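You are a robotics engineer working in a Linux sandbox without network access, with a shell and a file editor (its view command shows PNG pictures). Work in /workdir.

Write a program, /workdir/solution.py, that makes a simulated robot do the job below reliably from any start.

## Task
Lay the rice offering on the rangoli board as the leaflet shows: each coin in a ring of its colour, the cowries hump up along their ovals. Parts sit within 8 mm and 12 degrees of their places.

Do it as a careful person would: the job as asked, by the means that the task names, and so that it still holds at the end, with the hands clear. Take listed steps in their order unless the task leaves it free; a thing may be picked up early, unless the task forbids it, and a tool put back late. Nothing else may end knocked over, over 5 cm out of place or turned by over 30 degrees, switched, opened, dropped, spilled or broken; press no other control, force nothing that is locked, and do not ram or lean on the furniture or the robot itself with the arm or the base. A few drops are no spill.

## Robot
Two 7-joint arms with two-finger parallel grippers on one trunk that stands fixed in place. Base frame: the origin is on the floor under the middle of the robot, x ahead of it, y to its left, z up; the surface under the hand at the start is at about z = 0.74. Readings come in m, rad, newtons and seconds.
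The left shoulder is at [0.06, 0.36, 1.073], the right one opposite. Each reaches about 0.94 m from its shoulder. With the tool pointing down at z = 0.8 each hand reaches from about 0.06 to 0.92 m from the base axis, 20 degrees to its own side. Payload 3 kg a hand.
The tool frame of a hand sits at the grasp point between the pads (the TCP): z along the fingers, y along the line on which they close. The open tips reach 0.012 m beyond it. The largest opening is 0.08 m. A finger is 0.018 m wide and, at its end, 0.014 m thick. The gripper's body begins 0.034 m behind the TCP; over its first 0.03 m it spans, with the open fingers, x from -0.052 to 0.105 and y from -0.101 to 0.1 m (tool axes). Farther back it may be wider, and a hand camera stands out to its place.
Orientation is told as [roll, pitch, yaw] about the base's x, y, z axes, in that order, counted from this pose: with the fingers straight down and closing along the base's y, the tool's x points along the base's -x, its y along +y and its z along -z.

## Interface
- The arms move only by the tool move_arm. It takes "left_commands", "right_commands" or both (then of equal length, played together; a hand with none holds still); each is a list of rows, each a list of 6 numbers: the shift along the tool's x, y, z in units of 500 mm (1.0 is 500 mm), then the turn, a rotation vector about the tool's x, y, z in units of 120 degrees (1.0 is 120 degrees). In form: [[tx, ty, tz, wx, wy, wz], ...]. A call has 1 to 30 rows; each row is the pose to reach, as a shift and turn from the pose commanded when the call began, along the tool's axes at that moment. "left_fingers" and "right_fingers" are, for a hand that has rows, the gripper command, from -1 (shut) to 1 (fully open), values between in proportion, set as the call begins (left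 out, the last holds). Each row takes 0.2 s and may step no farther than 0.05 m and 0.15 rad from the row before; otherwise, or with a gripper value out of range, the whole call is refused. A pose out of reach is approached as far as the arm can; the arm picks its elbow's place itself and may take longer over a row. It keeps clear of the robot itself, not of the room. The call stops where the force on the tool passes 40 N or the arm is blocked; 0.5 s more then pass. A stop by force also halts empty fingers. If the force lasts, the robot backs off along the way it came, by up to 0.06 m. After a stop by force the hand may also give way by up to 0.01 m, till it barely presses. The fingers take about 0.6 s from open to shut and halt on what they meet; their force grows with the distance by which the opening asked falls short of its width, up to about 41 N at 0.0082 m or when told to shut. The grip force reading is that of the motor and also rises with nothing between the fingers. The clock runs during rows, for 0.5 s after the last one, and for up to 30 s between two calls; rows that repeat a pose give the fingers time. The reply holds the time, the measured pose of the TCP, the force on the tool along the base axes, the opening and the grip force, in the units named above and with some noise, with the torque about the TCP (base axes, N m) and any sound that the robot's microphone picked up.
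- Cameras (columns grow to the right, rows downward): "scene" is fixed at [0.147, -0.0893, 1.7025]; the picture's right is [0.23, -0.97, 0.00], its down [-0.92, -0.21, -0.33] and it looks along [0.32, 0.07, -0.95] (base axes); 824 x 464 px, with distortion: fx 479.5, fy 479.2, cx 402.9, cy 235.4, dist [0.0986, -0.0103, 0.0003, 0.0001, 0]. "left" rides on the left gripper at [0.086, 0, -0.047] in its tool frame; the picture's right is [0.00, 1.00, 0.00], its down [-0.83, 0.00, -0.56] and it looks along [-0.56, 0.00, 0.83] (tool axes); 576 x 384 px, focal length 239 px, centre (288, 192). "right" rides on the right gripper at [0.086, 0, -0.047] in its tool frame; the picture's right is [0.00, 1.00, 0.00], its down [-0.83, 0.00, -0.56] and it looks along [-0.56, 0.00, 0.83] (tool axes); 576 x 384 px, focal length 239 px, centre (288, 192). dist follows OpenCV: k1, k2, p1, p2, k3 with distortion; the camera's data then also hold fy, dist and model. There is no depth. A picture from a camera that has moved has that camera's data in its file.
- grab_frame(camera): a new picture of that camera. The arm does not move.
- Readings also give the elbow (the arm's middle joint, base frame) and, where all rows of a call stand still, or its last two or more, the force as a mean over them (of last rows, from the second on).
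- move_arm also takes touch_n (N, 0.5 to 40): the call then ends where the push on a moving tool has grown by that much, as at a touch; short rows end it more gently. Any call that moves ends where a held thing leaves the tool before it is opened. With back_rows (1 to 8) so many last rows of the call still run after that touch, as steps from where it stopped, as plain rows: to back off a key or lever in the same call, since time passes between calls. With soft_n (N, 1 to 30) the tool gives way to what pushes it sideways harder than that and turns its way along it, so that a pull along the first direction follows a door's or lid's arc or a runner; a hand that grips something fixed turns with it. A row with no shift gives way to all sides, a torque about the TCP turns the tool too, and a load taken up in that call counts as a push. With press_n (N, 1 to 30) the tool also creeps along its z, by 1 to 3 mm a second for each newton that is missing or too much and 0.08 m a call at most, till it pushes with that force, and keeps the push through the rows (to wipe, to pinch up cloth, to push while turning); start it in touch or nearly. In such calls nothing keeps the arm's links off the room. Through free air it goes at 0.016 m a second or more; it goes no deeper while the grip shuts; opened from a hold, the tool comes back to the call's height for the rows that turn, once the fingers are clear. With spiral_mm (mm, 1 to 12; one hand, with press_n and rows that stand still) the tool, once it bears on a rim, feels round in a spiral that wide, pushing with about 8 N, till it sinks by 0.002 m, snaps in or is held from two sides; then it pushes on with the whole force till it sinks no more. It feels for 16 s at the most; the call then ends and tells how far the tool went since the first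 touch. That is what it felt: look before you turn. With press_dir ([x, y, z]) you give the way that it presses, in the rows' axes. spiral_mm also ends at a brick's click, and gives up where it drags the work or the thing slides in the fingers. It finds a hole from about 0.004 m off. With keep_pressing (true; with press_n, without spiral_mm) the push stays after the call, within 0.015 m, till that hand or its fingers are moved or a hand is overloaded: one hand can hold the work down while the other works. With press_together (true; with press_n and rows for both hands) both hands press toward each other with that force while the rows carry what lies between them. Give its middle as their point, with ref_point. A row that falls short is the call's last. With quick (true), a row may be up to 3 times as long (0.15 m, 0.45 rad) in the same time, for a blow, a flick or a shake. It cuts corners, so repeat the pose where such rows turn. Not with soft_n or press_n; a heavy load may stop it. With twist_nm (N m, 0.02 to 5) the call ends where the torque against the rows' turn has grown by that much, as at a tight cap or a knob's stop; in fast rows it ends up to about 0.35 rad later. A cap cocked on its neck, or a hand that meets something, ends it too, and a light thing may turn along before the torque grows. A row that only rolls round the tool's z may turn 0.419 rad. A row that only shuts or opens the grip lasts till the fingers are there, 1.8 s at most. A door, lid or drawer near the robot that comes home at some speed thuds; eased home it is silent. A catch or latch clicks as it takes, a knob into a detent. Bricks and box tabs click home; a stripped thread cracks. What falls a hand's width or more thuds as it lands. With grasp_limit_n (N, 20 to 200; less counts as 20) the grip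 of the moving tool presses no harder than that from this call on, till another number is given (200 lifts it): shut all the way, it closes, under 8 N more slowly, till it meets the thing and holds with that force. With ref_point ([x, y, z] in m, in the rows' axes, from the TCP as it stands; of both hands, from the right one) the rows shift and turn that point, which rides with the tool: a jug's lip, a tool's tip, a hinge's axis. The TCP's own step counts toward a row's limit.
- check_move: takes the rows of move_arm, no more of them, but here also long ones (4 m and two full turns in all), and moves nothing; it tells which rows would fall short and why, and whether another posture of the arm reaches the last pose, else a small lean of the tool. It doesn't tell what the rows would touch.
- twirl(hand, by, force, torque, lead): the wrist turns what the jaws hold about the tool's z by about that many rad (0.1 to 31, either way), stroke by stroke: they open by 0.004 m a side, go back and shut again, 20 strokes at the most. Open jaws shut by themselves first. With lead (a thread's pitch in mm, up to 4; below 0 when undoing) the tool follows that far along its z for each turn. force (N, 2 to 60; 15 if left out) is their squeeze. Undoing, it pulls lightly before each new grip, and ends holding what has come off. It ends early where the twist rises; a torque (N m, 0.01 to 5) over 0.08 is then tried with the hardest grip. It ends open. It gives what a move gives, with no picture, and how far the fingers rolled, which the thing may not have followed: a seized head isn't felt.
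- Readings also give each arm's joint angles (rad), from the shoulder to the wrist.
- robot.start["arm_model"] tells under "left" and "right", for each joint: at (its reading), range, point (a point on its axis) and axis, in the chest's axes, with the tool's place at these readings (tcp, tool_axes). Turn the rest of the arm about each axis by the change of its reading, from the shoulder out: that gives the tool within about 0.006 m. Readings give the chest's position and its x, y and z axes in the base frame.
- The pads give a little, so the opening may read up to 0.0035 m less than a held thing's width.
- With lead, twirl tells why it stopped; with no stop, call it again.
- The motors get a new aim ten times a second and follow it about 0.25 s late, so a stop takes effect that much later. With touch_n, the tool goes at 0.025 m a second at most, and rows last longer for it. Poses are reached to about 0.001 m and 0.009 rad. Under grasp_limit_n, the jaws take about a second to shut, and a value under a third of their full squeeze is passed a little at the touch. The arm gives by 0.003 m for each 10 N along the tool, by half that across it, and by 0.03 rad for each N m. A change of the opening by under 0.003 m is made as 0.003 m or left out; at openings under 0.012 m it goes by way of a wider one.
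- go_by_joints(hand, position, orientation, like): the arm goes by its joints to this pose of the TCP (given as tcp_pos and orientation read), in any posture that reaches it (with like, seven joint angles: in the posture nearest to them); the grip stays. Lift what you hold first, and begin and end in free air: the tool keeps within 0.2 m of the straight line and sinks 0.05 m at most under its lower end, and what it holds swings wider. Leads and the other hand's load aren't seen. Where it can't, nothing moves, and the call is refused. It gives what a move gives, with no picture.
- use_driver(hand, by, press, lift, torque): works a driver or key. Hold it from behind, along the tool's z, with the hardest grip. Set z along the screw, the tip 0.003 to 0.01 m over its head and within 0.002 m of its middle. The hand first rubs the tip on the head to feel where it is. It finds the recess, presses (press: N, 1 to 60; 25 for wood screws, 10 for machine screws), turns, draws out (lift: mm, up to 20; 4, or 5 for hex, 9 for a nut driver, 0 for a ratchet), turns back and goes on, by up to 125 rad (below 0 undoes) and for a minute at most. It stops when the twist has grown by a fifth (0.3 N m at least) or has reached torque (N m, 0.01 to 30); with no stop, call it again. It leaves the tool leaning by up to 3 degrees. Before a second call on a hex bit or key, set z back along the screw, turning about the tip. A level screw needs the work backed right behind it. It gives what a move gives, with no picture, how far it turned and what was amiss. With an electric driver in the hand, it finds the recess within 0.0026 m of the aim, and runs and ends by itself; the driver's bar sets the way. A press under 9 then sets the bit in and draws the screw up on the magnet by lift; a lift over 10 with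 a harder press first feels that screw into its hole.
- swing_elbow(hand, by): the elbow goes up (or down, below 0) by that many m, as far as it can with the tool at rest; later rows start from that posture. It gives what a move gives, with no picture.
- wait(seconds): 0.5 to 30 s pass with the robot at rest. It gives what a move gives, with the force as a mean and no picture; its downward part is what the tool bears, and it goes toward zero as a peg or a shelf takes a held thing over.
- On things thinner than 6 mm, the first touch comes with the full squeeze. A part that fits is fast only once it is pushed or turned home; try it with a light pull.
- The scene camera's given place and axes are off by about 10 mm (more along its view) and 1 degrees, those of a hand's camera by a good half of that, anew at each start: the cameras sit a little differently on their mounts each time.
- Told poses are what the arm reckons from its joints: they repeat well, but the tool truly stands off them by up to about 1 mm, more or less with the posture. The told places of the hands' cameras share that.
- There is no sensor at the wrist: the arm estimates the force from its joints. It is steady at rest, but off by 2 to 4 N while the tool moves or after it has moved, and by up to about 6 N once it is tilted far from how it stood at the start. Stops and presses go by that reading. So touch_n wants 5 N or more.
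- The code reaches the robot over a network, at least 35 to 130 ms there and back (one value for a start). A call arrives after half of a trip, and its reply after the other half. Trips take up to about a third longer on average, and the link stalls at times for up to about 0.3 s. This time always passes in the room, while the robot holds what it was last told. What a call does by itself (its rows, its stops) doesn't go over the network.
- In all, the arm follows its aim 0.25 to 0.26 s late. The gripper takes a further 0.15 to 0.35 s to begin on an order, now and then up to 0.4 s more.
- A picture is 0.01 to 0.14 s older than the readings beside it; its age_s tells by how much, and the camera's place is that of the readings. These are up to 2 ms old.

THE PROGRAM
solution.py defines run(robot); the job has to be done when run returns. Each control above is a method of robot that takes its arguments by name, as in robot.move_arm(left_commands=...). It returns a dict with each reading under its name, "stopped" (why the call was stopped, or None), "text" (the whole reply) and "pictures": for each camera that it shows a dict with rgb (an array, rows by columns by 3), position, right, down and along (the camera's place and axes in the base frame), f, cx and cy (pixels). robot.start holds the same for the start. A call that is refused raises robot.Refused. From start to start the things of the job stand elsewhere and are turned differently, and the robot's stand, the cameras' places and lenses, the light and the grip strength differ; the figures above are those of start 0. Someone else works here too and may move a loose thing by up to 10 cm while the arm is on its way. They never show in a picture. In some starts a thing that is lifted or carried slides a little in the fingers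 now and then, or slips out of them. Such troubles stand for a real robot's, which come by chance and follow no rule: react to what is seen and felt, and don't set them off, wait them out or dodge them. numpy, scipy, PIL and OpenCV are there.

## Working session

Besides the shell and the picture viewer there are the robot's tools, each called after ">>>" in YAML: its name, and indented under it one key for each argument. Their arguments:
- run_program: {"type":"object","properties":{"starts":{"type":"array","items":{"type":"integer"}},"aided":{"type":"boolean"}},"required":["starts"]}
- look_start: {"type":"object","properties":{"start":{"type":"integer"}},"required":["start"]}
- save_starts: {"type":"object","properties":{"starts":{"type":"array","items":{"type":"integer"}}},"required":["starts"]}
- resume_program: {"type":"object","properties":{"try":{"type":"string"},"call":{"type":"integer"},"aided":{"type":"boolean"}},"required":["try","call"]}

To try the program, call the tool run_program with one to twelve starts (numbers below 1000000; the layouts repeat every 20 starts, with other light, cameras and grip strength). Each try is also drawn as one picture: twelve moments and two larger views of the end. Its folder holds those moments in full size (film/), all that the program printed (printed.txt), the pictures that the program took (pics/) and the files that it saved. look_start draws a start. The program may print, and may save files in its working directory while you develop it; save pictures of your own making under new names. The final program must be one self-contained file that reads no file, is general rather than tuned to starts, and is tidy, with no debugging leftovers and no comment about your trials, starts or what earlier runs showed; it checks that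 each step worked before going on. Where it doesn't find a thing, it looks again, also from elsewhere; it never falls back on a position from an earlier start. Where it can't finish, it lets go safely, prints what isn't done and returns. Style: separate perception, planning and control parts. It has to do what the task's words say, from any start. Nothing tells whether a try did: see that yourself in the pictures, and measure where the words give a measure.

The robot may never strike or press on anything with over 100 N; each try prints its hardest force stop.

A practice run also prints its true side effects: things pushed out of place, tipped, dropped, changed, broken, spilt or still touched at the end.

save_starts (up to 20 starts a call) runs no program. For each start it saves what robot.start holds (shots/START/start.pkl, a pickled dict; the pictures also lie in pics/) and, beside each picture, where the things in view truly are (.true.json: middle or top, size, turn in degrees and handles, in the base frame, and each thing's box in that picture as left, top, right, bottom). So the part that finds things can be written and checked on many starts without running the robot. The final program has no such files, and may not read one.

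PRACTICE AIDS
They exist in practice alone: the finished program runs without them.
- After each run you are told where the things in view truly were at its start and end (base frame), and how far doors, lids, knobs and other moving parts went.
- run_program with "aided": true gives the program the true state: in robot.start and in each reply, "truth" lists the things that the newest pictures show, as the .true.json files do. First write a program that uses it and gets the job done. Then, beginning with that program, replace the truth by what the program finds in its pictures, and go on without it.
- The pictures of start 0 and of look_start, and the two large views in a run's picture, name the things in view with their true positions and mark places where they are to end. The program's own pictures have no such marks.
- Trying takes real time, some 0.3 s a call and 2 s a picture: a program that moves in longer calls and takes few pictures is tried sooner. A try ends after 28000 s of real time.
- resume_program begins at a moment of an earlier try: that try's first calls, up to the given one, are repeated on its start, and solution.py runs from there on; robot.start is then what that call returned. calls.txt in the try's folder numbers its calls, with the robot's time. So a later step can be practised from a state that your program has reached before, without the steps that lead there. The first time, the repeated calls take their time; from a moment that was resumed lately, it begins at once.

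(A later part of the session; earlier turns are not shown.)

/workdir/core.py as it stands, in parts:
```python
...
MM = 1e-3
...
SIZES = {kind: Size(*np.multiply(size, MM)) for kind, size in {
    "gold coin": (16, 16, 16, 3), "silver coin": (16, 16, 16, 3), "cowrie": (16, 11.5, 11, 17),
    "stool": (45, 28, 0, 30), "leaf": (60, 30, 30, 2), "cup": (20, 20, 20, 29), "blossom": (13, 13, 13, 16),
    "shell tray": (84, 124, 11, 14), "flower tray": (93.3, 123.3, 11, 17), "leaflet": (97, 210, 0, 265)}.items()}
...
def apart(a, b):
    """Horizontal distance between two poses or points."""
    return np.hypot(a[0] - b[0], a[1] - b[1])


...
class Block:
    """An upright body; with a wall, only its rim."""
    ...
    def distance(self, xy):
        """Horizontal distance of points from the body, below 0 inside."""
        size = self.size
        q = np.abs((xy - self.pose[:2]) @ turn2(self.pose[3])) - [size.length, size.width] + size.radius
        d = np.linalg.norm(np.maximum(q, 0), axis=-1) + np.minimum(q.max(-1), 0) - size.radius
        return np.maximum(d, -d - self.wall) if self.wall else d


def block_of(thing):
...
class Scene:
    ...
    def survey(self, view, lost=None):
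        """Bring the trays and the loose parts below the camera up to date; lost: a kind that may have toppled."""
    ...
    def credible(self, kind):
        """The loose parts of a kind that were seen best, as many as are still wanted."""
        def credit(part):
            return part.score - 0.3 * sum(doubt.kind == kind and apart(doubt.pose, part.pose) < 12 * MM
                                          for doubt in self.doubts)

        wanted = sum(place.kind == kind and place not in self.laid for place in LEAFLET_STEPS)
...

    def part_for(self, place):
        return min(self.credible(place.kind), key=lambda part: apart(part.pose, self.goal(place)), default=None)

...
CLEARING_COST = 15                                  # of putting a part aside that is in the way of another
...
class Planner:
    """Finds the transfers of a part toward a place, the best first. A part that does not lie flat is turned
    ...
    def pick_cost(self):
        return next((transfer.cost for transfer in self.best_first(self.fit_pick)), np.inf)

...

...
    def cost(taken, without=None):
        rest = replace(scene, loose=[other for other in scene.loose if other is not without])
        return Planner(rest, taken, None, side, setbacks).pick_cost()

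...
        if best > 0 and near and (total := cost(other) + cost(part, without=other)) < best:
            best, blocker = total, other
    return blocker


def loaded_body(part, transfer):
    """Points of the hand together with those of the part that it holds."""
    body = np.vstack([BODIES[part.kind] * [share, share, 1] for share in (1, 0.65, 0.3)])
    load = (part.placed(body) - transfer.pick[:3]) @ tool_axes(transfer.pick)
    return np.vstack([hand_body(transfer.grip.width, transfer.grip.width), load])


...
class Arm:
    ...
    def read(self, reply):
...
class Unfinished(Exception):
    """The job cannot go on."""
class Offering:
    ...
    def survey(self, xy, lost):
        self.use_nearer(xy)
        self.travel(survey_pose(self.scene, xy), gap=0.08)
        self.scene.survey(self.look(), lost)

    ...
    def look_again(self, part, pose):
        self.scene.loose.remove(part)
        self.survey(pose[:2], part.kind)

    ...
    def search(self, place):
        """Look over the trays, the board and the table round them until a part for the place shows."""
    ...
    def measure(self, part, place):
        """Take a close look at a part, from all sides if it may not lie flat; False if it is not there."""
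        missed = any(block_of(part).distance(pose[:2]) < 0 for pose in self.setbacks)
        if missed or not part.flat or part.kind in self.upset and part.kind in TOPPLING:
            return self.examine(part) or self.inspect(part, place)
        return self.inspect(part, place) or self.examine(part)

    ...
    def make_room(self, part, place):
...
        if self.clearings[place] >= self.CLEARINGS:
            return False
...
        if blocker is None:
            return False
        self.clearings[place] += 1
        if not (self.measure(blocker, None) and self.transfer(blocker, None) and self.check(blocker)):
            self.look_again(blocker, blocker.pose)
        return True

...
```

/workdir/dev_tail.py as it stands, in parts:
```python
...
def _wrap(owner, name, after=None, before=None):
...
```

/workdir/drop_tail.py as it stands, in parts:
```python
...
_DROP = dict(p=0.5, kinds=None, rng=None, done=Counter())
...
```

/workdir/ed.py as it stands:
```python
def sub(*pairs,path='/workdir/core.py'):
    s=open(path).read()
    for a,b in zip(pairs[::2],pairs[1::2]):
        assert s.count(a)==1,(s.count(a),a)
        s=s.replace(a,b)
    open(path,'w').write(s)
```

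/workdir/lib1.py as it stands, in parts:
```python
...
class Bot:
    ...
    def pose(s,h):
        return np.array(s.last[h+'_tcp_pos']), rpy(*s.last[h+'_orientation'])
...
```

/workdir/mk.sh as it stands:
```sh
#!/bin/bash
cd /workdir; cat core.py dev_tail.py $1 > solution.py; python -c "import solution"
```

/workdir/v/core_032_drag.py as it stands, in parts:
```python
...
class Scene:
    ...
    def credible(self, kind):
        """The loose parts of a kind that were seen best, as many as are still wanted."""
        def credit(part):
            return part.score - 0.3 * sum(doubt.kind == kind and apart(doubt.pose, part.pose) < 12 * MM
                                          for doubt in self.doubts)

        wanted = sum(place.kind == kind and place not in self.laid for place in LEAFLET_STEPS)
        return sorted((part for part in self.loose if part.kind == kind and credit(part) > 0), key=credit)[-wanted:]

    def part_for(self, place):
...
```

>>> resume_program:
  try: "028_start115"
  call: 72
  aided: true

```text
start 115: the program ran to its end; ended at 584 s after 169 calls; force stops 0; side effects: none; picture: runs/033_start115/film.png
truly, at the start (base frame, m): painted rangoli board middle [0.535, -0.08, 0.75], turned -96.0 degrees; large gold coin middle [0.411, 0.217, 0.755], turned -93.0 degrees; large gold coin middle [0.514, 0.213, 0.755], turned -93.0 degrees; large silver coin middle [0.566, 0.21, 0.755], turned -93.0 degrees; large silver coin middle [0.462, 0.215, 0.755], turned -93.0 degrees; large money cowrie middle [0.407, 0.146, 0.753], turned -93.0 degrees; large money cowrie middle [0.459, 0.143, 0.753], turned 87.0 degrees; large money cowrie middle [0.511, 0.141, 0.753], turned -93.0 degrees; large money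 cowrie middle [0.563, 0.138, 0.753], turned 87.0 degrees; double jasmine blossom middle [0.448, -0.342, 0.753], turned -98.0 degrees; double jasmine blossom middle [0.441, -0.389, 0.753], turned -98.0 degrees; oblong brass stool middle [0.593, -0.357, 0.76], turned -98.0 degrees; narrow betel leaf middle [0.522, -0.346, 0.754], turned -98.0 degrees; heaped rice cup middle [0.455, -0.288, 0.759], turned -98.0 degrees; leaf and flower tray middle [0.526, -0.347, 0.748], turned -98.0 degrees; coin and shell tray middle [0.487, 0.178, 0.747], turned -93.0 degrees
truly, at the end (base frame, m): painted rangoli board middle [0.535, -0.08, 0.75], turned -96.0 degrees; large gold coin middle [0.638, 0.004, 0.764], turned -97.0 degrees; large gold coin middle [0.637, 0.005, 0.761], turned -97.0 degrees; large silver coin middle [0.568, 0.211, 0.755], turned -92.0 degrees; large silver coin middle [0.464, 0.215, 0.755], turned -92.0 degrees; large money cowrie middle [0.412, 0.181, 0.753], turned -92.0 degrees; large money cowrie middle [0.541, -0.03, 0.769], turned 83.0 degrees; large money cowrie middle [0.513, 0.141, 0.753], turned -92.0 degrees; large money cowrie middle [0.565, 0.138, 0.753], turned 87.0 degrees; double jasmine blossom middle [0.448, -0.342, 0.753], turned -98.0 degrees; double jasmine blossom middle [0.441, -0.389, 0.753], turned -98.0 degrees; oblong brass stool middle [0.593, -0.357, 0.76], turned -98.0 degrees; narrow betel leaf middle [0.522, -0.346, 0.754], turned -98.0 degrees; heaped rice cup middle [0.455, -0.288, 0.759], turned -98.0 degrees; leaf and flower tray middle [0.526, -0.347, 0.748], turned -98.0 degrees; coin and shell tray middle [0.489, 0.178, 0.747], turned -92.0 degrees
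Postponed: no gold coin was found.
Postponed: no gold coin was found.
Postponed: no gold coin was found.
Not done: near gold coin, far silver coin, near silver coin, far cowrie, cowrie on the silver side, cowrie on the gold side, near cowrie, stool, leaf, cup, blossom at the leaf's tip, blossom at the leaf's base.
```

```bash
cd /workdir; grep -v "SURVEY\|board share\|tri " runs/033_start115/log.txt | cut -c1-130 | sed -n '/==/,$p' | head -34
```

```text
 219 == far gold coin (636.8 4.6 759.9 -96)
 229    fit inspect #29 gold coin (427.2 127.1 753.9 87) 1.16 | err -2.8 1.1 z745
 230    fit inspect #31 gold coin (420.3 128.3 753.9 87) 0.96 | err -9.7 2.3 z745
 230   inspect True (429.7 126.6 744.9 87) | err -0.3 0.6 z745
 230   BLOCKER cowrie (406.0 145.5 744.9 269)
 252    fit inspect #34 cowrie (407.0 146.0 744.9 268) 1.18 | err 0.0 0.0 z745 dyaw 1
 253    fit inspect #36 cowrie (407.3 146.9 744.9 265) 0.89 | err 0.3 0.9 z745 dyaw -2
 253   inspect True (407.2 146.5 744.9 267) | err 0.2 0.5 z745 dyaw -0
 253   plan left (407.6 146.4 747.7 -3 lean-6) (410.8 181.5 747.7 -3 lean-6) open 45 cost 29.8 
 267   pick True (407.8 146.1 748.0 -3 lean-6) gap 30.4 19.1N
 270   carry True (410.3 180.8 771.5 -3 lean-6) gap 30.4 18.9N
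 273      stop : the force on the tool changed by as much z754.9 F [-0.5, -1.2, 0.7]
 275      stop : the force on the tool changed by as much z754.9 F [-0.1, -0.8, 2.2]
 276   put (411.4 181.6 755.0 -3 lean-6) gap 40.3
 279    fit check #49 cowrie (410.8 181.9 744.9 -92) 1.07 | err -0.2 -0.1 z745 dyaw 0
 279 == far gold coin (636.8 4.6 759.9 -96)
 288    fit inspect #51 gold coin (429.9 125.4 744.9 87) 1.41 | err -0.1 -0.6 z745
 289    fit inspect #53 gold coin (429.6 124.5 744.9 87) 0.89 | err -0.4 -1.5 z745
 289   inspect True (429.7 125.0 744.9 87) | err -0.3 -1.0 z745
 289   BLOCKER cowrie (458.0 142.4 744.9 91)
 311    fit inspect #56 cowrie (457.8 141.9 744.9 88) 1.03 | err -1.2 -1.1 z745 dyaw 1
 313    fit inspect #58 cowrie (458.3 142.2 744.9 89) 0.63 | err -0.7 -0.8 z745 dyaw 2
 313   inspect True (458.1 142.0 744.9 88) | err -0.9 -1.0 z745 dyaw 1
 313   plan left (458.1 142.0 746.4 -182) (539.5 -29.8 761.4 -186) open 39 cost 29.5 
 327   pick True (458.6 141.9 746.9 -182) gap 30.4 19.1N
 331   carry True (539.6 -29.6 777.9 -185) gap 30.4 19.1N
 336   put (540.1 -29.9 761.9 -186) gap 40.3
 339    fit check #70 cowrie (539.8 -31.1 759.9 82) 1.22 | err -1.2 -1.1 z760 dyaw -1
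 339 == far gold coin (636.8 4.6 759.9 -96)
 346    fit inspect #72 gold coin (430.2 125.5 744.9 87) 1.41 | err 0.2 -0.5 z745
 348    fit inspect #74 gold coin (430.1 126.0 744.9 87) 1.31 | err 0.1 0.0 z745
 348   inspect True (430.2 125.8 744.9 87) | err 0.2 -0.2 z745
 348   plan left (430.2 125.8 745.3 -90) (636.8 4.6 760.3 -93) open 46 cost 6.6 touchdown
 358      stop : the force on the tool changed by as much z745.4 F [0.8, -2.8, 1.4]
```

```bash
cd /workdir && python - <<'E'
s=open('core.py').read()
def cut(a,b,new):
    global s
    i=s.index(a); j=s.index(b,i); s=s[:i]+new+s[j:]
cut("def blocker_of(","def loaded_body(part, transfer):",'''def blocker_of(scene, part, place, side, setbacks):
    """A loose part that should be put aside, as it lies on the place or keeps the fingers from this part."""
    def cost(taken, without=None):
        rest = replace(scene, loose=[other for other in scene.loose if other is not without])
        return Planner(rest, taken, None, side, setbacks).pick_cost()

    goal, best, blocker = Block(scene.goal(place), SIZES[place.kind]), cost(part) - CLEARING_COST, None
    for other in (other for kind in SMALL for other in scene.credible(kind) if other is not part):
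        if goal.distance(other.pose[:2]) < SIZES[other.kind].width:
            return other
        near = block_of(part).distance(other.pose[:2]) < 55 * MM
        if best > 0 and near and (total := cost(other) + cost(part, without=other)) < best:
            best, blocker = total, other
    return blocker


''')
open('core.py','w').write(s)
from ed import sub
sub("blocker = blocker_of(self.scene, part, self.arm.side, self.setbacks)","blocker = blocker_of(self.scene, part, place, self.arm.side, self.setbacks)",
'''"""If another part keeps the fingers from this one, put that aside; True if this was tried."""''','''"""If another part is in the way of this step, put it aside; True if that was tried."""''',
'''        return sorted((part for part in self.loose if part.kind == kind and credit(part) > 0), key=credit)[-wanted:]
''','''        return heapq.nlargest(wanted, (part for part in self.loose if part.kind == kind and credit(part) > 0), credit)
''')
E
cat > skip_tail.py <<'E'


LEAFLET_STEPS = LEAFLET_STEPS[8:]
_DROP.update(p=1, kinds=('blossom', 'cup'))
Offering.ATTEMPTS = 8
Offering.do_all = (lambda f: lambda j: (setattr(j, 'rounds', 1), f(j)))(Offering.do_all)
_next = Offering.next_place
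Offering.next_place = lambda j, p: None if p or _S.get('gave') else _next(j, p)
_wrap(Offering, 'let_go', before=lambda j: _sys._getframe(2).f_code.co_name == 'do_all' and _S.update(gave=True))
E
./mk.sh "drop_tail.py skip_tail.py"
```

```text
(no output)
```

>>> run_program:
  starts: [120,121,122,123,124,125]
  aided: true

```text
start 120: the program ran to its end; ended at 373 s after 178 calls; force stops 0; side effects: none; picture: runs/034_start120/film.png
truly, at the start (base frame, m): painted rangoli board middle [0.559, -0.031, 0.75], turned -90.0 degrees; large gold coin middle [0.451, 0.263, 0.755], turned -91.0 degrees; large gold coin middle [0.555, 0.261, 0.755], turned -91.0 degrees; large silver coin middle [0.607, 0.26, 0.755], turned -91.0 degrees; large silver coin middle [0.503, 0.262, 0.755], turned -91.0 degrees; large money cowrie middle [0.45, 0.192, 0.753], turned -91.0 degrees; large money cowrie middle [0.502, 0.19, 0.753], turned 89.0 degrees; large money cowrie middle [0.554, 0.189, 0.753], turned -91.0 degrees; large money cowrie middle [0.606, 0.187, 0.753], turned 89.0 degrees; double jasmine blossom middle [0.43, -0.302, 0.753], turned -87.0 degrees; double jasmine blossom middle [0.432, -0.35, 0.753], turned -87.0 degrees; oblong brass stool middle [0.575, -0.289, 0.76], turned -87.0 degrees; narrow betel leaf middle [0.503, -0.292, 0.754], turned -87.0 degrees; heaped rice cup middle [0.427, -0.248, 0.759], turned -87.0 degrees; leaf and flower tray middle [0.508, -0.292, 0.748], turned -87.0 degrees; coin and shell tray middle [0.528, 0.226, 0.747], turned -91.0 degrees
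truly, at the end (base frame, m): painted rangoli board middle [0.559, -0.031, 0.75], turned -90.0 degrees; large gold coin middle [0.451, 0.263, 0.755], turned -91.0 degrees; large gold coin middle [0.555, 0.261, 0.755], turned -91.0 degrees; large silver coin middle [0.607, 0.26, 0.755], turned -91.0 degrees; large silver coin middle [0.503, 0.262, 0.755], turned -91.0 degrees; large money cowrie middle [0.45, 0.192, 0.753], turned -91.0 degrees; large money cowrie middle [0.502, 0.19, 0.753], turned 89.0 degrees; large money cowrie middle [0.554, 0.189, 0.753], turned -91.0 degrees; large money cowrie middle [0.606, 0.187, 0.753], turned 89.0 degrees; double jasmine blossom middle [0.43, -0.302, 0.753], turned -87.0 degrees; double jasmine blossom middle [0.432, -0.35, 0.753], turned -87.0 degrees; oblong brass stool middle [0.559, -0.03, 0.775], turned -90.0 degrees; narrow betel leaf middle [0.559, -0.035, 0.787], turned -90.0 degrees; heaped rice cup middle [0.481, -0.185, 0.76], turned -26.0 degrees; leaf and flower tray middle [0.508, -0.292, 0.748], turned -87.0 degrees; coin and shell tray middle [0.528, 0.226, 0.747], turned -91.0 degrees
Postponed: the cup could not be laid.
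Not done: cup, blossom at the leaf's tip, blossom at the leaf's base.

start 121: the program ran to its end; ended at 386 s after 189 calls; force stops 1, the hardest at 40 N; side effects: none; picture: runs/034_start121/film.png
truly, at the start (base frame, m): painted rangoli board middle [0.541, -0.025, 0.75], turned -100.0 degrees; large gold coin middle [0.453, 0.268, 0.755], turned -90.0 degrees; large gold coin middle [0.557, 0.268, 0.755], turned -90.0 degrees; large silver coin middle [0.609, 0.269, 0.755], turned -90.0 degrees; large silver coin middle [0.505, 0.268, 0.755], turned -90.0 degrees; large money cowrie middle [0.454, 0.196, 0.753], turned -90.0 degrees; large money cowrie middle [0.506, 0.196, 0.753], turned 90.0 degrees; large money cowrie middle [0.558, 0.197, 0.753], turned -90.0 degrees; large money cowrie middle [0.61, 0.196, 0.753], turned 90.0 degrees; double jasmine blossom middle [0.417, -0.306, 0.753], turned -90.0 degrees; double jasmine blossom middle [0.417, -0.354, 0.753], turned -90.0 degrees; oblong brass stool middle [0.563, -0.299, 0.76], turned -90.0 degrees; narrow betel leaf middle [0.491, -0.299, 0.754], turned -90.0 degrees; heaped rice cup middle [0.416, -0.252, 0.759], turned -90.0 degrees; leaf and flower tray middle [0.495, -0.3, 0.748], turned -90.0 degrees; coin and shell tray middle [0.532, 0.232, 0.747], turned -90.0 degrees
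truly, at the end (base frame, m): painted rangoli board middle [0.541, -0.025, 0.75], turned -100.0 degrees; large gold coin middle [0.453, 0.268, 0.755], turned -90.0 degrees; large gold coin middle [0.557, 0.268, 0.755], turned -90.0 degrees; large silver coin middle [0.609, 0.269, 0.755], turned -90.0 degrees; large silver coin middle [0.505, 0.268, 0.755], turned -90.0 degrees; large money cowrie middle [0.454, 0.196, 0.753], turned -90.0 degrees; large money cowrie middle [0.506, 0.196, 0.753], turned 90.0 degrees; large money cowrie middle [0.558, 0.197, 0.753], turned -90.0 degrees; large money cowrie middle [0.61, 0.196, 0.753], turned 90.0 degrees; double jasmine blossom middle [0.417, -0.306, 0.753], turned -90.0 degrees; double jasmine blossom middle [0.417, -0.354, 0.753], turned -90.0 degrees; oblong brass stool middle [0.542, -0.024, 0.775], turned -100.0 degrees; narrow betel leaf middle [0.541, -0.029, 0.787], turned -100.0 degrees; heaped rice cup middle [0.435, -0.183, 0.76], turned -71.0 degrees; leaf and flower tray middle [0.495, -0.3, 0.748], turned -90.0 degrees; coin and shell tray middle [0.532, 0.232, 0.747], turned -90.0 degrees
Postponed: the cup could not be laid.
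Not done: cup, blossom at the leaf's tip, blossom at the leaf's base.

start 122: the program ran to its end; ended at 383 s after 190 calls; force stops 0; side effects: none; picture: runs/034_start122/film.png
truly, at the start (base frame, m): painted rangoli board middle [0.509, 0.001, 0.75], turned -89.0 degrees; large gold coin middle [0.377, 0.268, 0.755], turned -91.0 degrees; large gold coin middle [0.481, 0.267, 0.755], turned -91.0 degrees; large silver coin middle [0.533, 0.266, 0.755], turned -91.0 degrees; large silver coin middle [0.429, 0.267, 0.755], turned -91.0 degrees; large money cowrie middle [0.375, 0.197, 0.753], turned -91.0 degrees; large money cowrie middle [0.427, 0.195, 0.753], turned 89.0 degrees; large money cowrie middle [0.479, 0.195, 0.753], turned -91.0 degrees; large money cowrie middle [0.531, 0.193, 0.753], turned 89.0 degrees; double jasmine blossom middle [0.396, -0.256, 0.753], turned -103.0 degrees; double jasmine blossom middle [0.385, -0.303, 0.753], turned -103.0 degrees; oblong brass stool middle [0.54, -0.284, 0.76], turned -103.0 degrees; narrow betel leaf middle [0.469, -0.267, 0.754], turned -103.0 degrees; heaped rice cup middle [0.408, -0.204, 0.759], turned -103.0 degrees; leaf and flower tray middle [0.473, -0.268, 0.748], turned -103.0 degrees; coin and shell tray middle [0.454, 0.231, 0.747], turned -91.0 degrees
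truly, at the end (base frame, m): painted rangoli board middle [0.509, 0.001, 0.75], turned -89.0 degrees; large gold coin middle [0.377, 0.268, 0.755], turned -91.0 degrees; large gold coin middle [0.481, 0.267, 0.755], turned -91.0 degrees; large silver coin middle [0.533, 0.266, 0.755], turned -91.0 degrees; large silver coin middle [0.429, 0.267, 0.755], turned -91.0 degrees; large money cowrie middle [0.375, 0.197, 0.753], turned -91.0 degrees; large money cowrie middle [0.427, 0.195, 0.753], turned 89.0 degrees; large money cowrie middle [0.479, 0.195, 0.753], turned -91.0 degrees; large money cowrie middle [0.531, 0.193, 0.753], turned 89.0 degrees; double jasmine blossom middle [0.396, -0.256, 0.753], turned -103.0 degrees; double jasmine blossom middle [0.385, -0.303, 0.753], turned -103.0 degrees; oblong brass stool middle [0.509, 0.002, 0.775], turned -89.0 degrees; narrow betel leaf middle [0.509, -0.005, 0.787], turned -89.0 degrees; heaped rice cup middle [0.427, -0.023, 0.779], turned 98.0 degrees; leaf and flower tray middle [0.473, -0.268, 0.748], turned -103.0 degrees; coin and shell tray middle [0.454, 0.231, 0.747], turned -91.0 degrees
Postponed: the cup could not be laid.
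Not done: cup, blossom at the leaf's tip, blossom at the leaf's base.

start 123: the program ran to its end; ended at 842 s after 359 calls; force stops 0; side effects: none; picture: runs/034_start123/film.png
truly, at the start (base frame, m): painted rangoli board middle [0.502, 0.069, 0.75], turned -95.0 degrees; large gold coin middle [0.387, 0.366, 0.755], turned -90.0 degrees; large gold coin middle [0.491, 0.366, 0.755], turned -90.0 degrees; large silver coin middle [0.543, 0.366, 0.755], turned -90.0 degrees; large silver coin middle [0.439, 0.366, 0.755], turned -90.0 degrees; large money cowrie middle [0.387, 0.294, 0.753], turned -90.0 degrees; large money cowrie middle [0.439, 0.294, 0.753], turned 90.0 degrees; large money cowrie middle [0.491, 0.294, 0.753], turned -90.0 degrees; large money cowrie middle [0.543, 0.294, 0.753], turned 90.0 degrees; double jasmine blossom middle [0.378, -0.187, 0.753], turned -95.0 degrees; double jasmine blossom middle [0.373, -0.235, 0.753], turned -95.0 degrees; oblong brass stool middle [0.524, -0.195, 0.76], turned -95.0 degrees; narrow betel leaf middle [0.452, -0.188, 0.754], turned -95.0 degrees; heaped rice cup middle [0.383, -0.133, 0.759], turned -95.0 degrees; coin and shell tray middle [0.465, 0.33, 0.747], turned -90.0 degrees; leaf and flower tray middle [0.456, -0.188, 0.748], turned -95.0 degrees
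truly, at the end (base frame, m): painted rangoli board middle [0.502, 0.069, 0.75], turned -95.0 degrees; large gold coin middle [0.387, 0.366, 0.755], turned -90.0 degrees; large gold coin middle [0.491, 0.366, 0.755], turned -90.0 degrees; large silver coin middle [0.543, 0.366, 0.755], turned -90.0 degrees; large silver coin middle [0.439, 0.366, 0.755], turned -90.0 degrees; large money cowrie middle [0.387, 0.294, 0.753], turned -90.0 degrees; large money cowrie middle [0.439, 0.294, 0.753], turned 90.0 degrees; large money cowrie middle [0.491, 0.294, 0.753], turned -90.0 degrees; large money cowrie middle [0.543, 0.294, 0.753], turned 90.0 degrees; double jasmine blossom middle [0.5, 0.031, 0.799], turned -91.0 degrees; double jasmine blossom middle [0.505, 0.107, 0.799], turned 88.0 degrees; oblong brass stool middle [0.503, 0.07, 0.775], turned -95.0 degrees; narrow betel leaf middle [0.504, 0.065, 0.787], turned -94.0 degrees; heaped rice cup middle [0.505, 0.07, 0.806], turned -100.0 degrees; leaf and flower tray middle [0.456, -0.188, 0.748], turned -95.0 degrees; coin and shell tray middle [0.465, 0.33, 0.747], turned -90.0 degrees
The offering is laid.

start 124: the program ran to its end; ended at 482 s after 213 calls; force stops 0; side effects: none; picture: runs/034_start124/film.png
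truly, at the start (base frame, m): painted rangoli board middle [0.536, 0.019, 0.75], turned -86.0 degrees; large gold coin middle [0.412, 0.312, 0.755], turned -90.0 degrees; large gold coin middle [0.516, 0.312, 0.755], turned -90.0 degrees; large silver coin middle [0.568, 0.312, 0.755], turned -90.0 degrees; large silver coin middle [0.464, 0.312, 0.755], turned -90.0 degrees; large money cowrie middle [0.412, 0.241, 0.753], turned -90.0 degrees; large money cowrie middle [0.464, 0.24, 0.753], turned 90.0 degrees; large money cowrie middle [0.516, 0.24, 0.753], turned -90.0 degrees; large money cowrie middle [0.568, 0.239, 0.753], turned 90.0 degrees; double jasmine blossom middle [0.458, -0.27, 0.753], turned -85.0 degrees; double jasmine blossom middle [0.462, -0.318, 0.753], turned -85.0 degrees; oblong brass stool middle [0.603, -0.251, 0.76], turned -85.0 degrees; narrow betel leaf middle [0.531, -0.258, 0.754], turned -85.0 degrees; heaped rice cup middle [0.453, -0.216, 0.759], turned -85.0 degrees; coin and shell tray middle [0.49, 0.276, 0.747], turned -90.0 degrees; leaf and flower tray middle [0.535, -0.257, 0.748], turned -85.0 degrees
truly, at the end (base frame, m): painted rangoli board middle [0.536, 0.019, 0.75], turned -86.0 degrees; large gold coin middle [0.412, 0.312, 0.755], turned -90.0 degrees; large gold coin middle [0.516, 0.312, 0.755], turned -90.0 degrees; large silver coin middle [0.568, 0.312, 0.755], turned -90.0 degrees; large silver coin middle [0.464, 0.312, 0.755], turned -90.0 degrees; large money cowrie middle [0.412, 0.241, 0.753], turned -90.0 degrees; large money cowrie middle [0.464, 0.24, 0.753], turned 90.0 degrees; large money cowrie middle [0.516, 0.24, 0.753], turned -90.0 degrees; large money cowrie middle [0.568, 0.239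, 0.753], turned 90.0 degrees; coin and shell tray middle [0.49, 0.276, 0.747], turned -90.0 degrees; leaf and flower tray middle [0.535, -0.257, 0.748], turned -85.0 degrees
The offering is laid.

start 125: the program ran to its end; ended at 433 s after 202 calls; force stops 0; side effects: none; picture: runs/034_start125/film.png
truly, at the start (base frame, m): painted rangoli board middle [0.58, -0.034, 0.75], turned -88.0 degrees; large gold coin middle [0.487, 0.266, 0.755], turned -90.0 degrees; large gold coin middle [0.591, 0.266, 0.755], turned -90.0 degrees; large silver coin middle [0.643, 0.266, 0.755], turned -90.0 degrees; large silver coin middle [0.539, 0.266, 0.755], turned -90.0 degrees; large money cowrie middle [0.487, 0.195, 0.753], turned -90.0 degrees; large money cowrie middle [0.539, 0.194, 0.753], turned 90.0 degrees; large money cowrie middle [0.591, 0.195, 0.753], turned -90.0 degrees; large money cowrie middle [0.643, 0.194, 0.753], turned 90.0 degrees; double jasmine blossom middle [0.5, -0.299, 0.753], turned -96.0 degrees; double jasmine blossom middle [0.494, -0.347, 0.753], turned -96.0 degrees; oblong brass stool middle [0.646, -0.31, 0.76], turned -96.0 degrees; narrow betel leaf middle [0.574, -0.301, 0.754], turned -96.0 degrees; heaped rice cup middle [0.506, -0.246, 0.759], turned -96.0 degrees; leaf and flower tray middle [0.578, -0.302, 0.748], turned -96.0 degrees; coin and shell tray middle [0.565, 0.23, 0.747], turned -90.0 degrees
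truly, at the end (base frame, m): painted rangoli board middle [0.58, -0.034, 0.75], turned -88.0 degrees; large gold coin middle [0.487, 0.266, 0.755], turned -90.0 degrees; large gold coin middle [0.591, 0.266, 0.755], turned -90.0 degrees; large silver coin middle [0.643, 0.266, 0.755], turned -90.0 degrees; large silver coin middle [0.539, 0.266, 0.755], turned -90.0 degrees; large money cowrie middle [0.487, 0.195, 0.753], turned -90.0 degrees; large money cowrie middle [0.539, 0.194, 0.753], turned 90.0 degrees; large money cowrie middle [0.591, 0.195, 0.753], turned -90.0 degrees; large money cowrie middle [0.643, 0.194, 0.753], turned 90.0 degrees; double jasmine blossom middle [0.582, -0.072, 0.799], turned -100.0 degrees; oblong brass stool middle [0.581, -0.034, 0.775], turned -89.0 degrees; narrow betel leaf middle [0.581, -0.038, 0.787], turned -88.0 degrees; heaped rice cup middle [0.581, -0.034, 0.806], turned 23.0 degrees; leaf and flower tray middle [0.578, -0.302, 0.748], turned -96.0 degrees; coin and shell tray middle [0.565, 0.23, 0.747], turned -90.0 degrees
The offering is laid.
```

```bash
cd /workdir; for s in 120 121 122; do echo "#### $s"; grep -v "board share\|tri \|fit " runs/034_start$s/log.txt | sed -n '/DROP/,$p' | sed 's/flower[^;]*;//; s/shell [^;]*;//' | cut -c1-190 | head -13; done
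```

```text
#### 120
 146   DROP cup (489.0 -146.6 800.9 -31) (506.9 -117.6 814.0 -32)
 146   carry LOST (506.9 -117.6 814.0 -32) gap 51.5 0.1N
 150  SURVEY #74   blosso(429.7 -301.3 745.9 93)1.08| err -0.3 0.7 z745; cup(506.2 260.6 745.9 89)0.90| err 25.2 445.6 z734 TILT 85; cup(603.1 256.8 745.9 89)0.88| err 122.1 441.8 z734 TILT 
 153 == cup (559.4 -30.2 792.9 -90)
 172   examine #85 cup NONE
 182   inspect False (506.2 260.6 745.9 89) | err 25.2 445.6 z734 TILT 85
 184  SURVEY #90   cup(600.4 261.6 745.9 89)1.02| err 119.4 446.6 z734 TILT 85; cup(502.0 264.5 745.9 89)0.89| err 21.0 449.5 z734 TILT 85; blosso(429.7 -301.3 745.9 93)1.08| err -0.3 0.7 z7
 184 == cup (559.4 -30.2 792.9 -90)
 202   examine #98 cup NONE
 213   inspect False (596.8 263.0 745.9 89) | err 115.8 448.0 z734 TILT 85
 216  SURVEY #106   cup(507.7 262.1 745.9 89)0.94| err 26.7 447.1 z734 TILT 85; cup(605.6 262.8 745.9 89)0.87| err 124.6 447.8 z734 TILT 85; blosso(429.7 -301.3 745.9 93)1.08| err -0.3 0.7 z
 216 == cup (559.4 -30.2 792.9 -90)
 234   examine #114 cup NONE
#### 121
 145   DROP cup (459.6 -176.6 787.2 -49 lean-6) (475.4 -147.2 801.2 -50 lean-6)
 145   carry LOST (475.4 -147.2 801.2 -50 lean-6) gap 51.6 0.1N
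 149  SURVEY #76   blosso(416.1 -353.2 745.2 91)1.11| err -0.9 0.8 z745; blosso(416.1 -306.1 745.2 91)1.06| err -0.9 -0.1 z745; cup(603.3 265.8 745.2 90)0.93| err 168.3 448.8 z731 TILT 84; c
 153 == cup (541.4 -24.6 792.2 -100)
 171   examine #87 cup NONE
 183   inspect False (599.6 262.9 745.2 90) | err 164.6 445.9 z731 TILT 84
 187  SURVEY #95   cup(509.9 267.9 745.2 90)0.94| err 74.9 450.9 z731 TILT 84; cup(607.1 272.0 745.2 90)0.89| err 172.1 455.0 z731 TILT 84; blosso(416.1 -353.2 745.2 91)1.11| err -0.9 0.8 z7
 187 == cup (541.4 -24.6 792.2 -100)
 205   examine #103 cup NONE
 217   inspect False (502.9 260.4 745.2 90) | err 67.9 443.4 z731 TILT 84
 221  SURVEY #111   cup(601.7 271.2 745.2 90)0.94| err 166.7 454.2 z731 TILT 84; cup(502.8 271.0 745.2 90)0.83| err 67.8 454.0 z731 TILT 84; blosso(416.1 -353.2 745.2 91)1.11| err -0.9 0.8 z
 221 == cup (541.4 -24.6 792.2 -100)
 238   examine #119 cup NONE
#### 122
 150   DROP cup (489.7 -39.4 822.7 -34) (500.0 -17.4 822.6 -33)
 150   carry LOST (500.0 -17.4 822.6 -33) gap 51.5 0.0N
 154  SURVEY #77   cup(529.5 268.2 745.3 89)0.89| err 102.5 291.2 z749 TILT 79; cup(432.4 267.0 745.3 89)0.88| err 5.4 290.0 z749 TILT 79; blosso(386.5 -303.8 745.3 77)1.14| err 1.5 -0.8 z74
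 156 == cup (509.0 0.8 792.3 -89)
 175   examine #88 cup NONE
 186   inspect False (519.9 268.4 745.3 89) | err 92.9 291.4 z749 TILT 79
 189  SURVEY #96   cup(432.7 267.3 745.3 89)0.89| err 5.7 290.3 z749 TILT 79; cup(529.8 268.3 745.3 89)0.91| err 102.8 291.3 z749 TILT 79; blosso(386.5 -303.8 745.3 77)1.14| err 1.5 -0.8 z74
 189 == cup (509.0 0.8 792.3 -89)
 207   examine #104 cup NONE
 218   inspect False (418.6 263.6 745.3 89) | err -8.4 286.6 z749 TILT 79
 220  SURVEY #112   cup(524.1 263.2 745.3 89)0.94| err 97.1 286.2 z749 TILT 79; cup(426.6 269.5 745.3 89)0.85| err -0.4 292.5 z749 TILT 79; blosso(386.5 -303.8 745.3 77)1.14| err 1.5 -0.8 z7
 220 == cup (509.0 0.8 792.3 -89)
 238   examine #120 cup NONE
```

```bash
cd /workdir && python - <<'E'
from ed import sub
sub('''    def credible(self, kind):
        """The loose parts of a kind that were seen best, as many as are still wanted."""
        def credit(part):
            return part.score - 0.3 * sum(doubt.kind == kind and apart(doubt.pose, part.pose) < 12 * MM
                                          for doubt in self.doubts)
''','''    def doubts_about(self, part):
        return sum(doubt.kind == part.kind and apart(doubt.pose, part.pose) < 15 * MM for doubt in self.doubts)

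    def credible(self, kind):
        """The loose parts of a kind that were seen best, as many as are still wanted."""
        def credit(part):
            return part.score - 0.4 * self.doubts_about(part)
''',
'''        return min(self.credible(place.kind), key=lambda part: apart(part.pose, self.goal(place)), default=None)
''','''        return min(self.credible(place.kind), default=None,
                   key=lambda part: (self.doubts_about(part), apart(part.pose, self.goal(place))))
''',
'''        part = scene.part_for(place) or self.search(place)
''','''        part = self.find_part(place)
''',
'''    def search(self, place):
        """Look over the trays, the board and the table round them until a part for the place shows."""
        for offset in ((0, 0.26), (0, -0.26), (0, 0), (-0.12, 0.14), (-0.12, -0.14), (0.05, 0.36), (0.05, -0.36),
                       (-0.12, 0.36), (-0.12, -0.36)):
            self.survey(self.scene.board[:2] + offset, place.kind)
            part = self.scene.part_for(place)
            if part:
                return part
        raise Unfinished(f"no {place.kind} was found")
''','''    def find_part(self, place):
        """A part for a place. Unless one is known beyond doubt, the trays, board and table are searched for it."""
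        scene = self.scene
        part = scene.part_for(place)
        for offset in SEARCH_SPOTS:
            if part and not scene.doubts_about(part):
                break
            self.survey(scene.board[:2] + offset, place.kind)
            part = scene.part_for(place)
        if part is None:
            raise Unfinished(f"no {place.kind} was found")
        return part
''',
'''CLEARING_COST = 15 ''','''SEARCH_SPOTS = ((0, 0.26), (0, -0.26), (0, 0), (-0.12, 0.14), (-0.12, -0.14), (0.05, 0.36), (0.05, -0.36),
                (-0.12, 0.36), (-0.12, -0.36))      # from the board's middle
CLEARING_COST = 15 ''',
'''            postponed, self.attempts = [], Counter()
''','''            postponed, self.attempts, self.scene.doubts = [], Counter(), []
''',
'''        if not self.measure(part, place):
            scene.doubts.append(part)
            self.look_again(part, part.pose)
''','''        sighting = replace(part)
        if not self.measure(part, place):
            scene.doubts.append(sighting)
            self.look_again(part, part.pose)
''')
E
grep -n "replace(part)" -B8 -A5 core.py | sed -n 1,16p
cat > skip_tail.py <<'E'


_DROP.update(p=1, kinds=('blossom', 'cup'))
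Offering.ATTEMPTS = 8
Offering.missing = lambda j: [p for p in LEAFLET_STEPS[8:] if j.scene is None or p not in j.scene.laid]
_next = Offering.next_place
Offering.next_place = lambda j, p: None if p or _S.get('gave') else _next(j, p)
_wrap(Offering, 'let_go', before=lambda j: _sys._getframe(2).f_code.co_name == 'do_all' and _S.update(gave=True))
E
./mk.sh "drop_tail.py skip_tail.py"; python ev.py 034 | cut -d'|' -f1,3 | sed 's/max.*tilt [0-9]*//' | tail -3;  for s in 123 124 125; do echo "#### $s"; grep "DROP\|examine\|plan\|accept\|FAILED\|LOST" runs/034_start$s/log.txt | sed -n '/DROP/,$p' | sed 's/(\([0-9.-]* \)\{3\}/(/g; s/| err.* z[0-9]*//' | cut -c1-80 | tr -s ' ' | tr '\n' ';'; echo; done
```

```text
1544-        """One attempt at a place: find a part for it, measure it, take it there and look at the result."""
1545-        scene = self.scene
1546-        self.attempts[place] += 1
1547-        if self.attempts[place] > self.ATTEMPTS:
1548-            raise Unfinished(f"the {place.name} could not be laid")
1549-        if self.arm.twisted:
1550-            self.park()
1551-        part = self.find_part(place)
1552:        sighting = replace(part)
1553-        if not self.measure(part, place):
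1554-            scene.doubts.append(sighting)
1555-            self.look_again(part, part.pose)
1556-            return
1557-        if not self.accept(part, place):
034_start123  | 145:LOST 234:LOST 397:LOST 422:TILT 464:short 464:note 464:FAILED 488:TILT 575:UNSEEN 575:TILT 591:TILT 645:UNSEEN 645:TILT 661:TILT 661:REJECT 746:UNSEEN 754:swing 778:UNSEEN 778:inspect False
034_start124  | 146:LOST 229:LOST 278:LOST 396:LOST 414:swing
034_start125  | 144:LOST 229:LOST 355:LOST
#### 123
 145 DROP cup (31) (31); 145 carry LOST (31) gap 51.2 0.0N; 167 examine #86 cup (-0) tilt 7 @-29 1.51 ; 167 plan right (0) (-5) open 54 cost 0.7 ; 209 accept [1.2 0. ]; 219 plan right (135) (91) open 40 cost 1.3 ; 234 DROP blossom (119) (113); 234 carry LOST (113) gap 37.2 0.0N; 260 examine #128 blossom (83) tilt 12 @-143 1.45 ; 260 plan right (90) (92) open 40 cost 0.6 ; 319 accept [2.7 0. ]; 343 examine #165 blossom (83) tilt 16 @-103 1.49 ; 343 plan right (120) (77) open 40 cost 5.7 ; 397 DROP blossom (82) (79); 397 carry LOST (79) gap 36.7 0.1N; 422 examine #201 blossom (-154) tilt 176 @103 1.49 TILT 180; 422 plan left (-17 lean-34) (-185 lean76) open 40 cost 72.2 ; 464 pick FAILED (-17 lean-34) gap 40.0 0.2N; 488 examine #220 blossom (180) tilt 179 @90 1.52 TILT 180; 488 plan left (-0 lean-34) (85 lean68) open 40 cost 81.8 ; 591 examine #257 blossom (-101) tilt 38 @131 1.20 TILT 180; 591 plan left (-139 lean30) (47 lean68) open 40 cost 16.7 ; 661 examine #282 blossom (70) tilt 173 @-8 1.63 TILT 180; 661 plan left (82 lean76) (-5 lean-34) open 40 cost 62.8 ; 769 examine #321 blossom NONE; 798 examine #335 blossom NONE; 807 plan left (-75) (-80) open 40 cost 0.6 ; 832 accept [0.9 0. ];
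#### 124
 146 DROP cup (-45 lean-6) (-46 lean-6); 146 carry LOST (-46 lean-6) gap 52.0 0.1N; 167 examine #86 cup (0) tilt 4 @22 1.49 ; 167 plan right (0) (4) open 54 cost 0.7 ; 209 accept [2.5 0. ]; 215 plan right (45) (89) open 40 cost 1.3 ; 229 DROP blossom (55) (60); 229 carry LOST (60) gap 37.1 0.0N; 253 examine #126 blossom (92) tilt 7 @-135 1.50 ; 253 plan right (150) (107) open 40 cost 1.4 ; 278 carry LOST (150) gap 25.5 1.2N; 305 examine #146 blossom (92) tilt 10 @173 1.52 ; 305 plan right (150) (107) open 40 cost 1.4 ; 345 accept [2.4 0. ]; 366 examine #170 blossom (94) tilt 17 @-115 1.55 ; 366 plan right (90) (90) open 40 cost 4.9 ; 396 DROP blossom (90) (90); 396 carry LOST (90) gap 36.7 0.1N; 428 examine #193 blossom (-2) tilt 8 @-107 1.60 ; 428 plan right (90) (96) open 40 cost 0.7 ; 472 accept [1.3 0. ];
#### 125
 144 DROP cup (-42) (-40); 144 carry LOST (-40) gap 51.0 0.0N; 166 examine #87 cup (0) tilt 2 @0 1.55 ; 166 plan right (90) (92) open 54 cost 1.4 ; 203 accept [0.9 0. ]; 215 plan right (135) (99) open 40 cost 1.2 ; 229 DROP blossom (122) (117); 229 carry LOST (117) gap 36.7 0.0N; 255 examine #128 blossom (84) tilt 17 @-3 1.45 ; 255 plan right (90) (97) open 40 cost 0.7 ; 301 accept [0.4 0. ]; 322 examine #156 blossom (82) tilt 14 @75 1.51 ; 322 plan right (75) (85) open 40 cost 5.1 ; 355 DROP blossom (79) (80); 355 carry LOST (80) gap 37.0 0.1N; 379 examine #179 blossom (82) tilt 19 @-73 1.46 ; 379 plan right (135) (100) open 40 cost 1.3 ; 423 accept [1.1 0. ];
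```

>>> run_program:
  starts: [120,121,122]
  aided: true

```text
start 120: the program ran to its end; ended at 1026 s after 403 calls; force stops 0; side effects: none; picture: runs/035_start120/film.png
truly, at the start (base frame, m): painted rangoli board middle [0.559, -0.031, 0.75], turned -90.0 degrees; large gold coin middle [0.451, 0.263, 0.755], turned -91.0 degrees; large gold coin middle [0.555, 0.261, 0.755], turned -91.0 degrees; large silver coin middle [0.607, 0.26, 0.755], turned -91.0 degrees; large silver coin middle [0.503, 0.262, 0.755], turned -91.0 degrees; large money cowrie middle [0.45, 0.192, 0.753], turned -91.0 degrees; large money cowrie middle [0.502, 0.19, 0.753], turned 89.0 degrees; large money cowrie middle [0.554, 0.189, 0.753], turned -91.0 degrees; large money cowrie middle [0.606, 0.187, 0.753], turned 89.0 degrees; double jasmine blossom middle [0.43, -0.302, 0.753], turned -87.0 degrees; double jasmine blossom middle [0.432, -0.35, 0.753], turned -87.0 degrees; oblong brass stool middle [0.575, -0.289, 0.76], turned -87.0 degrees; narrow betel leaf middle [0.503, -0.292, 0.754], turned -87.0 degrees; heaped rice cup middle [0.427, -0.248, 0.759], turned -87.0 degrees; leaf and flower tray middle [0.508, -0.292, 0.748], turned -87.0 degrees; coin and shell tray middle [0.528, 0.226, 0.747], turned -91.0 degrees
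truly, at the end (base frame, m): painted rangoli board middle [0.559, -0.031, 0.75], turned -90.0 degrees; large gold coin middle [0.451, 0.263, 0.755], turned -91.0 degrees; large gold coin middle [0.555, 0.261, 0.755], turned -91.0 degrees; large silver coin middle [0.607, 0.26, 0.755], turned -91.0 degrees; large silver coin middle [0.503, 0.262, 0.755], turned -91.0 degrees; large money cowrie middle [0.45, 0.192, 0.753], turned -91.0 degrees; large money cowrie middle [0.502, 0.19, 0.753], turned 89.0 degrees; large money cowrie middle [0.554, 0.189, 0.753], turned -91.0 degrees; large money cowrie middle [0.606, 0.187, 0.753], turned 89.0 degrees; double jasmine blossom middle [0.559, -0.069, 0.799], turned -51.0 degrees; double jasmine blossom middle [0.559, 0.009, 0.799], turned -16.0 degrees; oblong brass stool middle [0.559, -0.03, 0.775], turned -90.0 degrees; narrow betel leaf middle [0.559, -0.035, 0.787], turned -91.0 degrees; heaped rice cup middle [0.561, -0.031, 0.806], turned 40.0 degrees; leaf and flower tray middle [0.508, -0.292, 0.748], turned -87.0 degrees; coin and shell tray middle [0.528, 0.226, 0.747], turned -91.0 degrees
The offering is laid.

start 121: the program ran to its end; ended at 652 s after 283 calls; force stops 1, the hardest at 40 N; side effects: none; picture: runs/035_start121/film.png
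truly, at the start (base frame, m): painted rangoli board middle [0.541, -0.025, 0.75], turned -100.0 degrees; large gold coin middle [0.453, 0.268, 0.755], turned -90.0 degrees; large gold coin middle [0.557, 0.268, 0.755], turned -90.0 degrees; large silver coin middle [0.609, 0.269, 0.755], turned -90.0 degrees; large silver coin middle [0.505, 0.268, 0.755], turned -90.0 degrees; large money cowrie middle [0.454, 0.196, 0.753], turned -90.0 degrees; large money cowrie middle [0.506, 0.196, 0.753], turned 90.0 degrees; large money cowrie middle [0.558, 0.197, 0.753], turned -90.0 degrees; large money cowrie middle [0.61, 0.196, 0.753], turned 90.0 degrees; double jasmine blossom middle [0.417, -0.306, 0.753], turned -90.0 degrees; double jasmine blossom middle [0.417, -0.354, 0.753], turned -90.0 degrees; oblong brass stool middle [0.563, -0.299, 0.76], turned -90.0 degrees; narrow betel leaf middle [0.491, -0.299, 0.754], turned -90.0 degrees; heaped rice cup middle [0.416, -0.252, 0.759], turned -90.0 degrees; leaf and flower tray middle [0.495, -0.3, 0.748], turned -90.0 degrees; coin and shell tray middle [0.532, 0.232, 0.747], turned -90.0 degrees
truly, at the end (base frame, m): painted rangoli board middle [0.541, -0.025, 0.75], turned -100.0 degrees; large gold coin middle [0.453, 0.268, 0.755], turned -90.0 degrees; large gold coin middle [0.557, 0.268, 0.755], turned -90.0 degrees; large silver coin middle [0.609, 0.269, 0.755], turned -90.0 degrees; large silver coin middle [0.505, 0.268, 0.755], turned -90.0 degrees; large money cowrie middle [0.454, 0.196, 0.753], turned -90.0 degrees; large money cowrie middle [0.506, 0.196, 0.753], turned 90.0 degrees; large money cowrie middle [0.558, 0.197, 0.753], turned -90.0 degrees; large money cowrie middle [0.61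, 0.196, 0.753], turned 90.0 degrees; double jasmine blossom middle [0.536, -0.061, 0.799], turned -11.0 degrees; double jasmine blossom middle [0.548, 0.014, 0.799], turned -113.0 degrees; oblong brass stool middle [0.541, -0.024, 0.775], turned -99.0 degrees; narrow betel leaf middle [0.54, -0.026, 0.787], turned -100.0 degrees; heaped rice cup middle [0.542, -0.026, 0.806], turned -104.0 degrees; leaf and flower tray middle [0.495, -0.3, 0.748], turned -89.0 degrees; coin and shell tray middle [0.532, 0.232, 0.747], turned -90.0 degrees
The offering is laid.

start 122: the program ran to its end; ended at 886 s after 309 calls; force stops 0; side effects: none; picture: runs/035_start122/film.png
truly, at the start (base frame, m): painted rangoli board middle [0.509, 0.001, 0.75], turned -89.0 degrees; large gold coin middle [0.377, 0.268, 0.755], turned -91.0 degrees; large gold coin middle [0.481, 0.267, 0.755], turned -91.0 degrees; large silver coin middle [0.533, 0.266, 0.755], turned -91.0 degrees; large silver coin middle [0.429, 0.267, 0.755], turned -91.0 degrees; large money cowrie middle [0.375, 0.197, 0.753], turned -91.0 degrees; large money cowrie middle [0.427, 0.195, 0.753], turned 89.0 degrees; large money cowrie middle [0.479, 0.195, 0.753], turned -91.0 degrees; large money cowrie middle [0.531, 0.193, 0.753], turned 89.0 degrees; double jasmine blossom middle [0.396, -0.256, 0.753], turned -103.0 degrees; double jasmine blossom middle [0.385, -0.303, 0.753], turned -103.0 degrees; oblong brass stool middle [0.54, -0.284, 0.76], turned -103.0 degrees; narrow betel leaf middle [0.469, -0.267, 0.754], turned -103.0 degrees; heaped rice cup middle [0.408, -0.204, 0.759], turned -103.0 degrees; leaf and flower tray middle [0.473, -0.268, 0.748], turned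 -103.0 degrees; coin and shell tray middle [0.454, 0.231, 0.747], turned -91.0 degrees
truly, at the end (base frame, m): painted rangoli board middle [0.509, 0.001, 0.75], turned -89.0 degrees; large gold coin middle [0.377, 0.268, 0.755], turned -91.0 degrees; large gold coin middle [0.481, 0.267, 0.755], turned -91.0 degrees; large silver coin middle [0.533, 0.266, 0.755], turned -91.0 degrees; large silver coin middle [0.429, 0.267, 0.755], turned -91.0 degrees; large money cowrie middle [0.375, 0.197, 0.753], turned -91.0 degrees; large money cowrie middle [0.427, 0.195, 0.753], turned 89.0 degrees; large money cowrie middle [0.479, 0.195, 0.753], turned -91.0 degrees; large money cowrie middle [0.531, 0.193, 0.753], turned 89.0 degrees; double jasmine blossom middle [0.411, -0.142, 0.753], turned 112.0 degrees; double jasmine blossom middle [0.385, -0.303, 0.753], turned -103.0 degrees; oblong brass stool middle [0.509, 0.003, 0.775], turned -89.0 degrees; narrow betel leaf middle [0.509, -0.004, 0.787], turned -89.0 degrees; leaf and flower tray middle [0.473, -0.268, 0.748], turned -103.0 degrees; coin and shell tray middle [0.454, 0.231, 0.747], turned -91.0 degrees
Postponed: the blossom at the leaf's tip could not be laid.
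Not done: blossom at the leaf's tip, blossom at the leaf's base.
```

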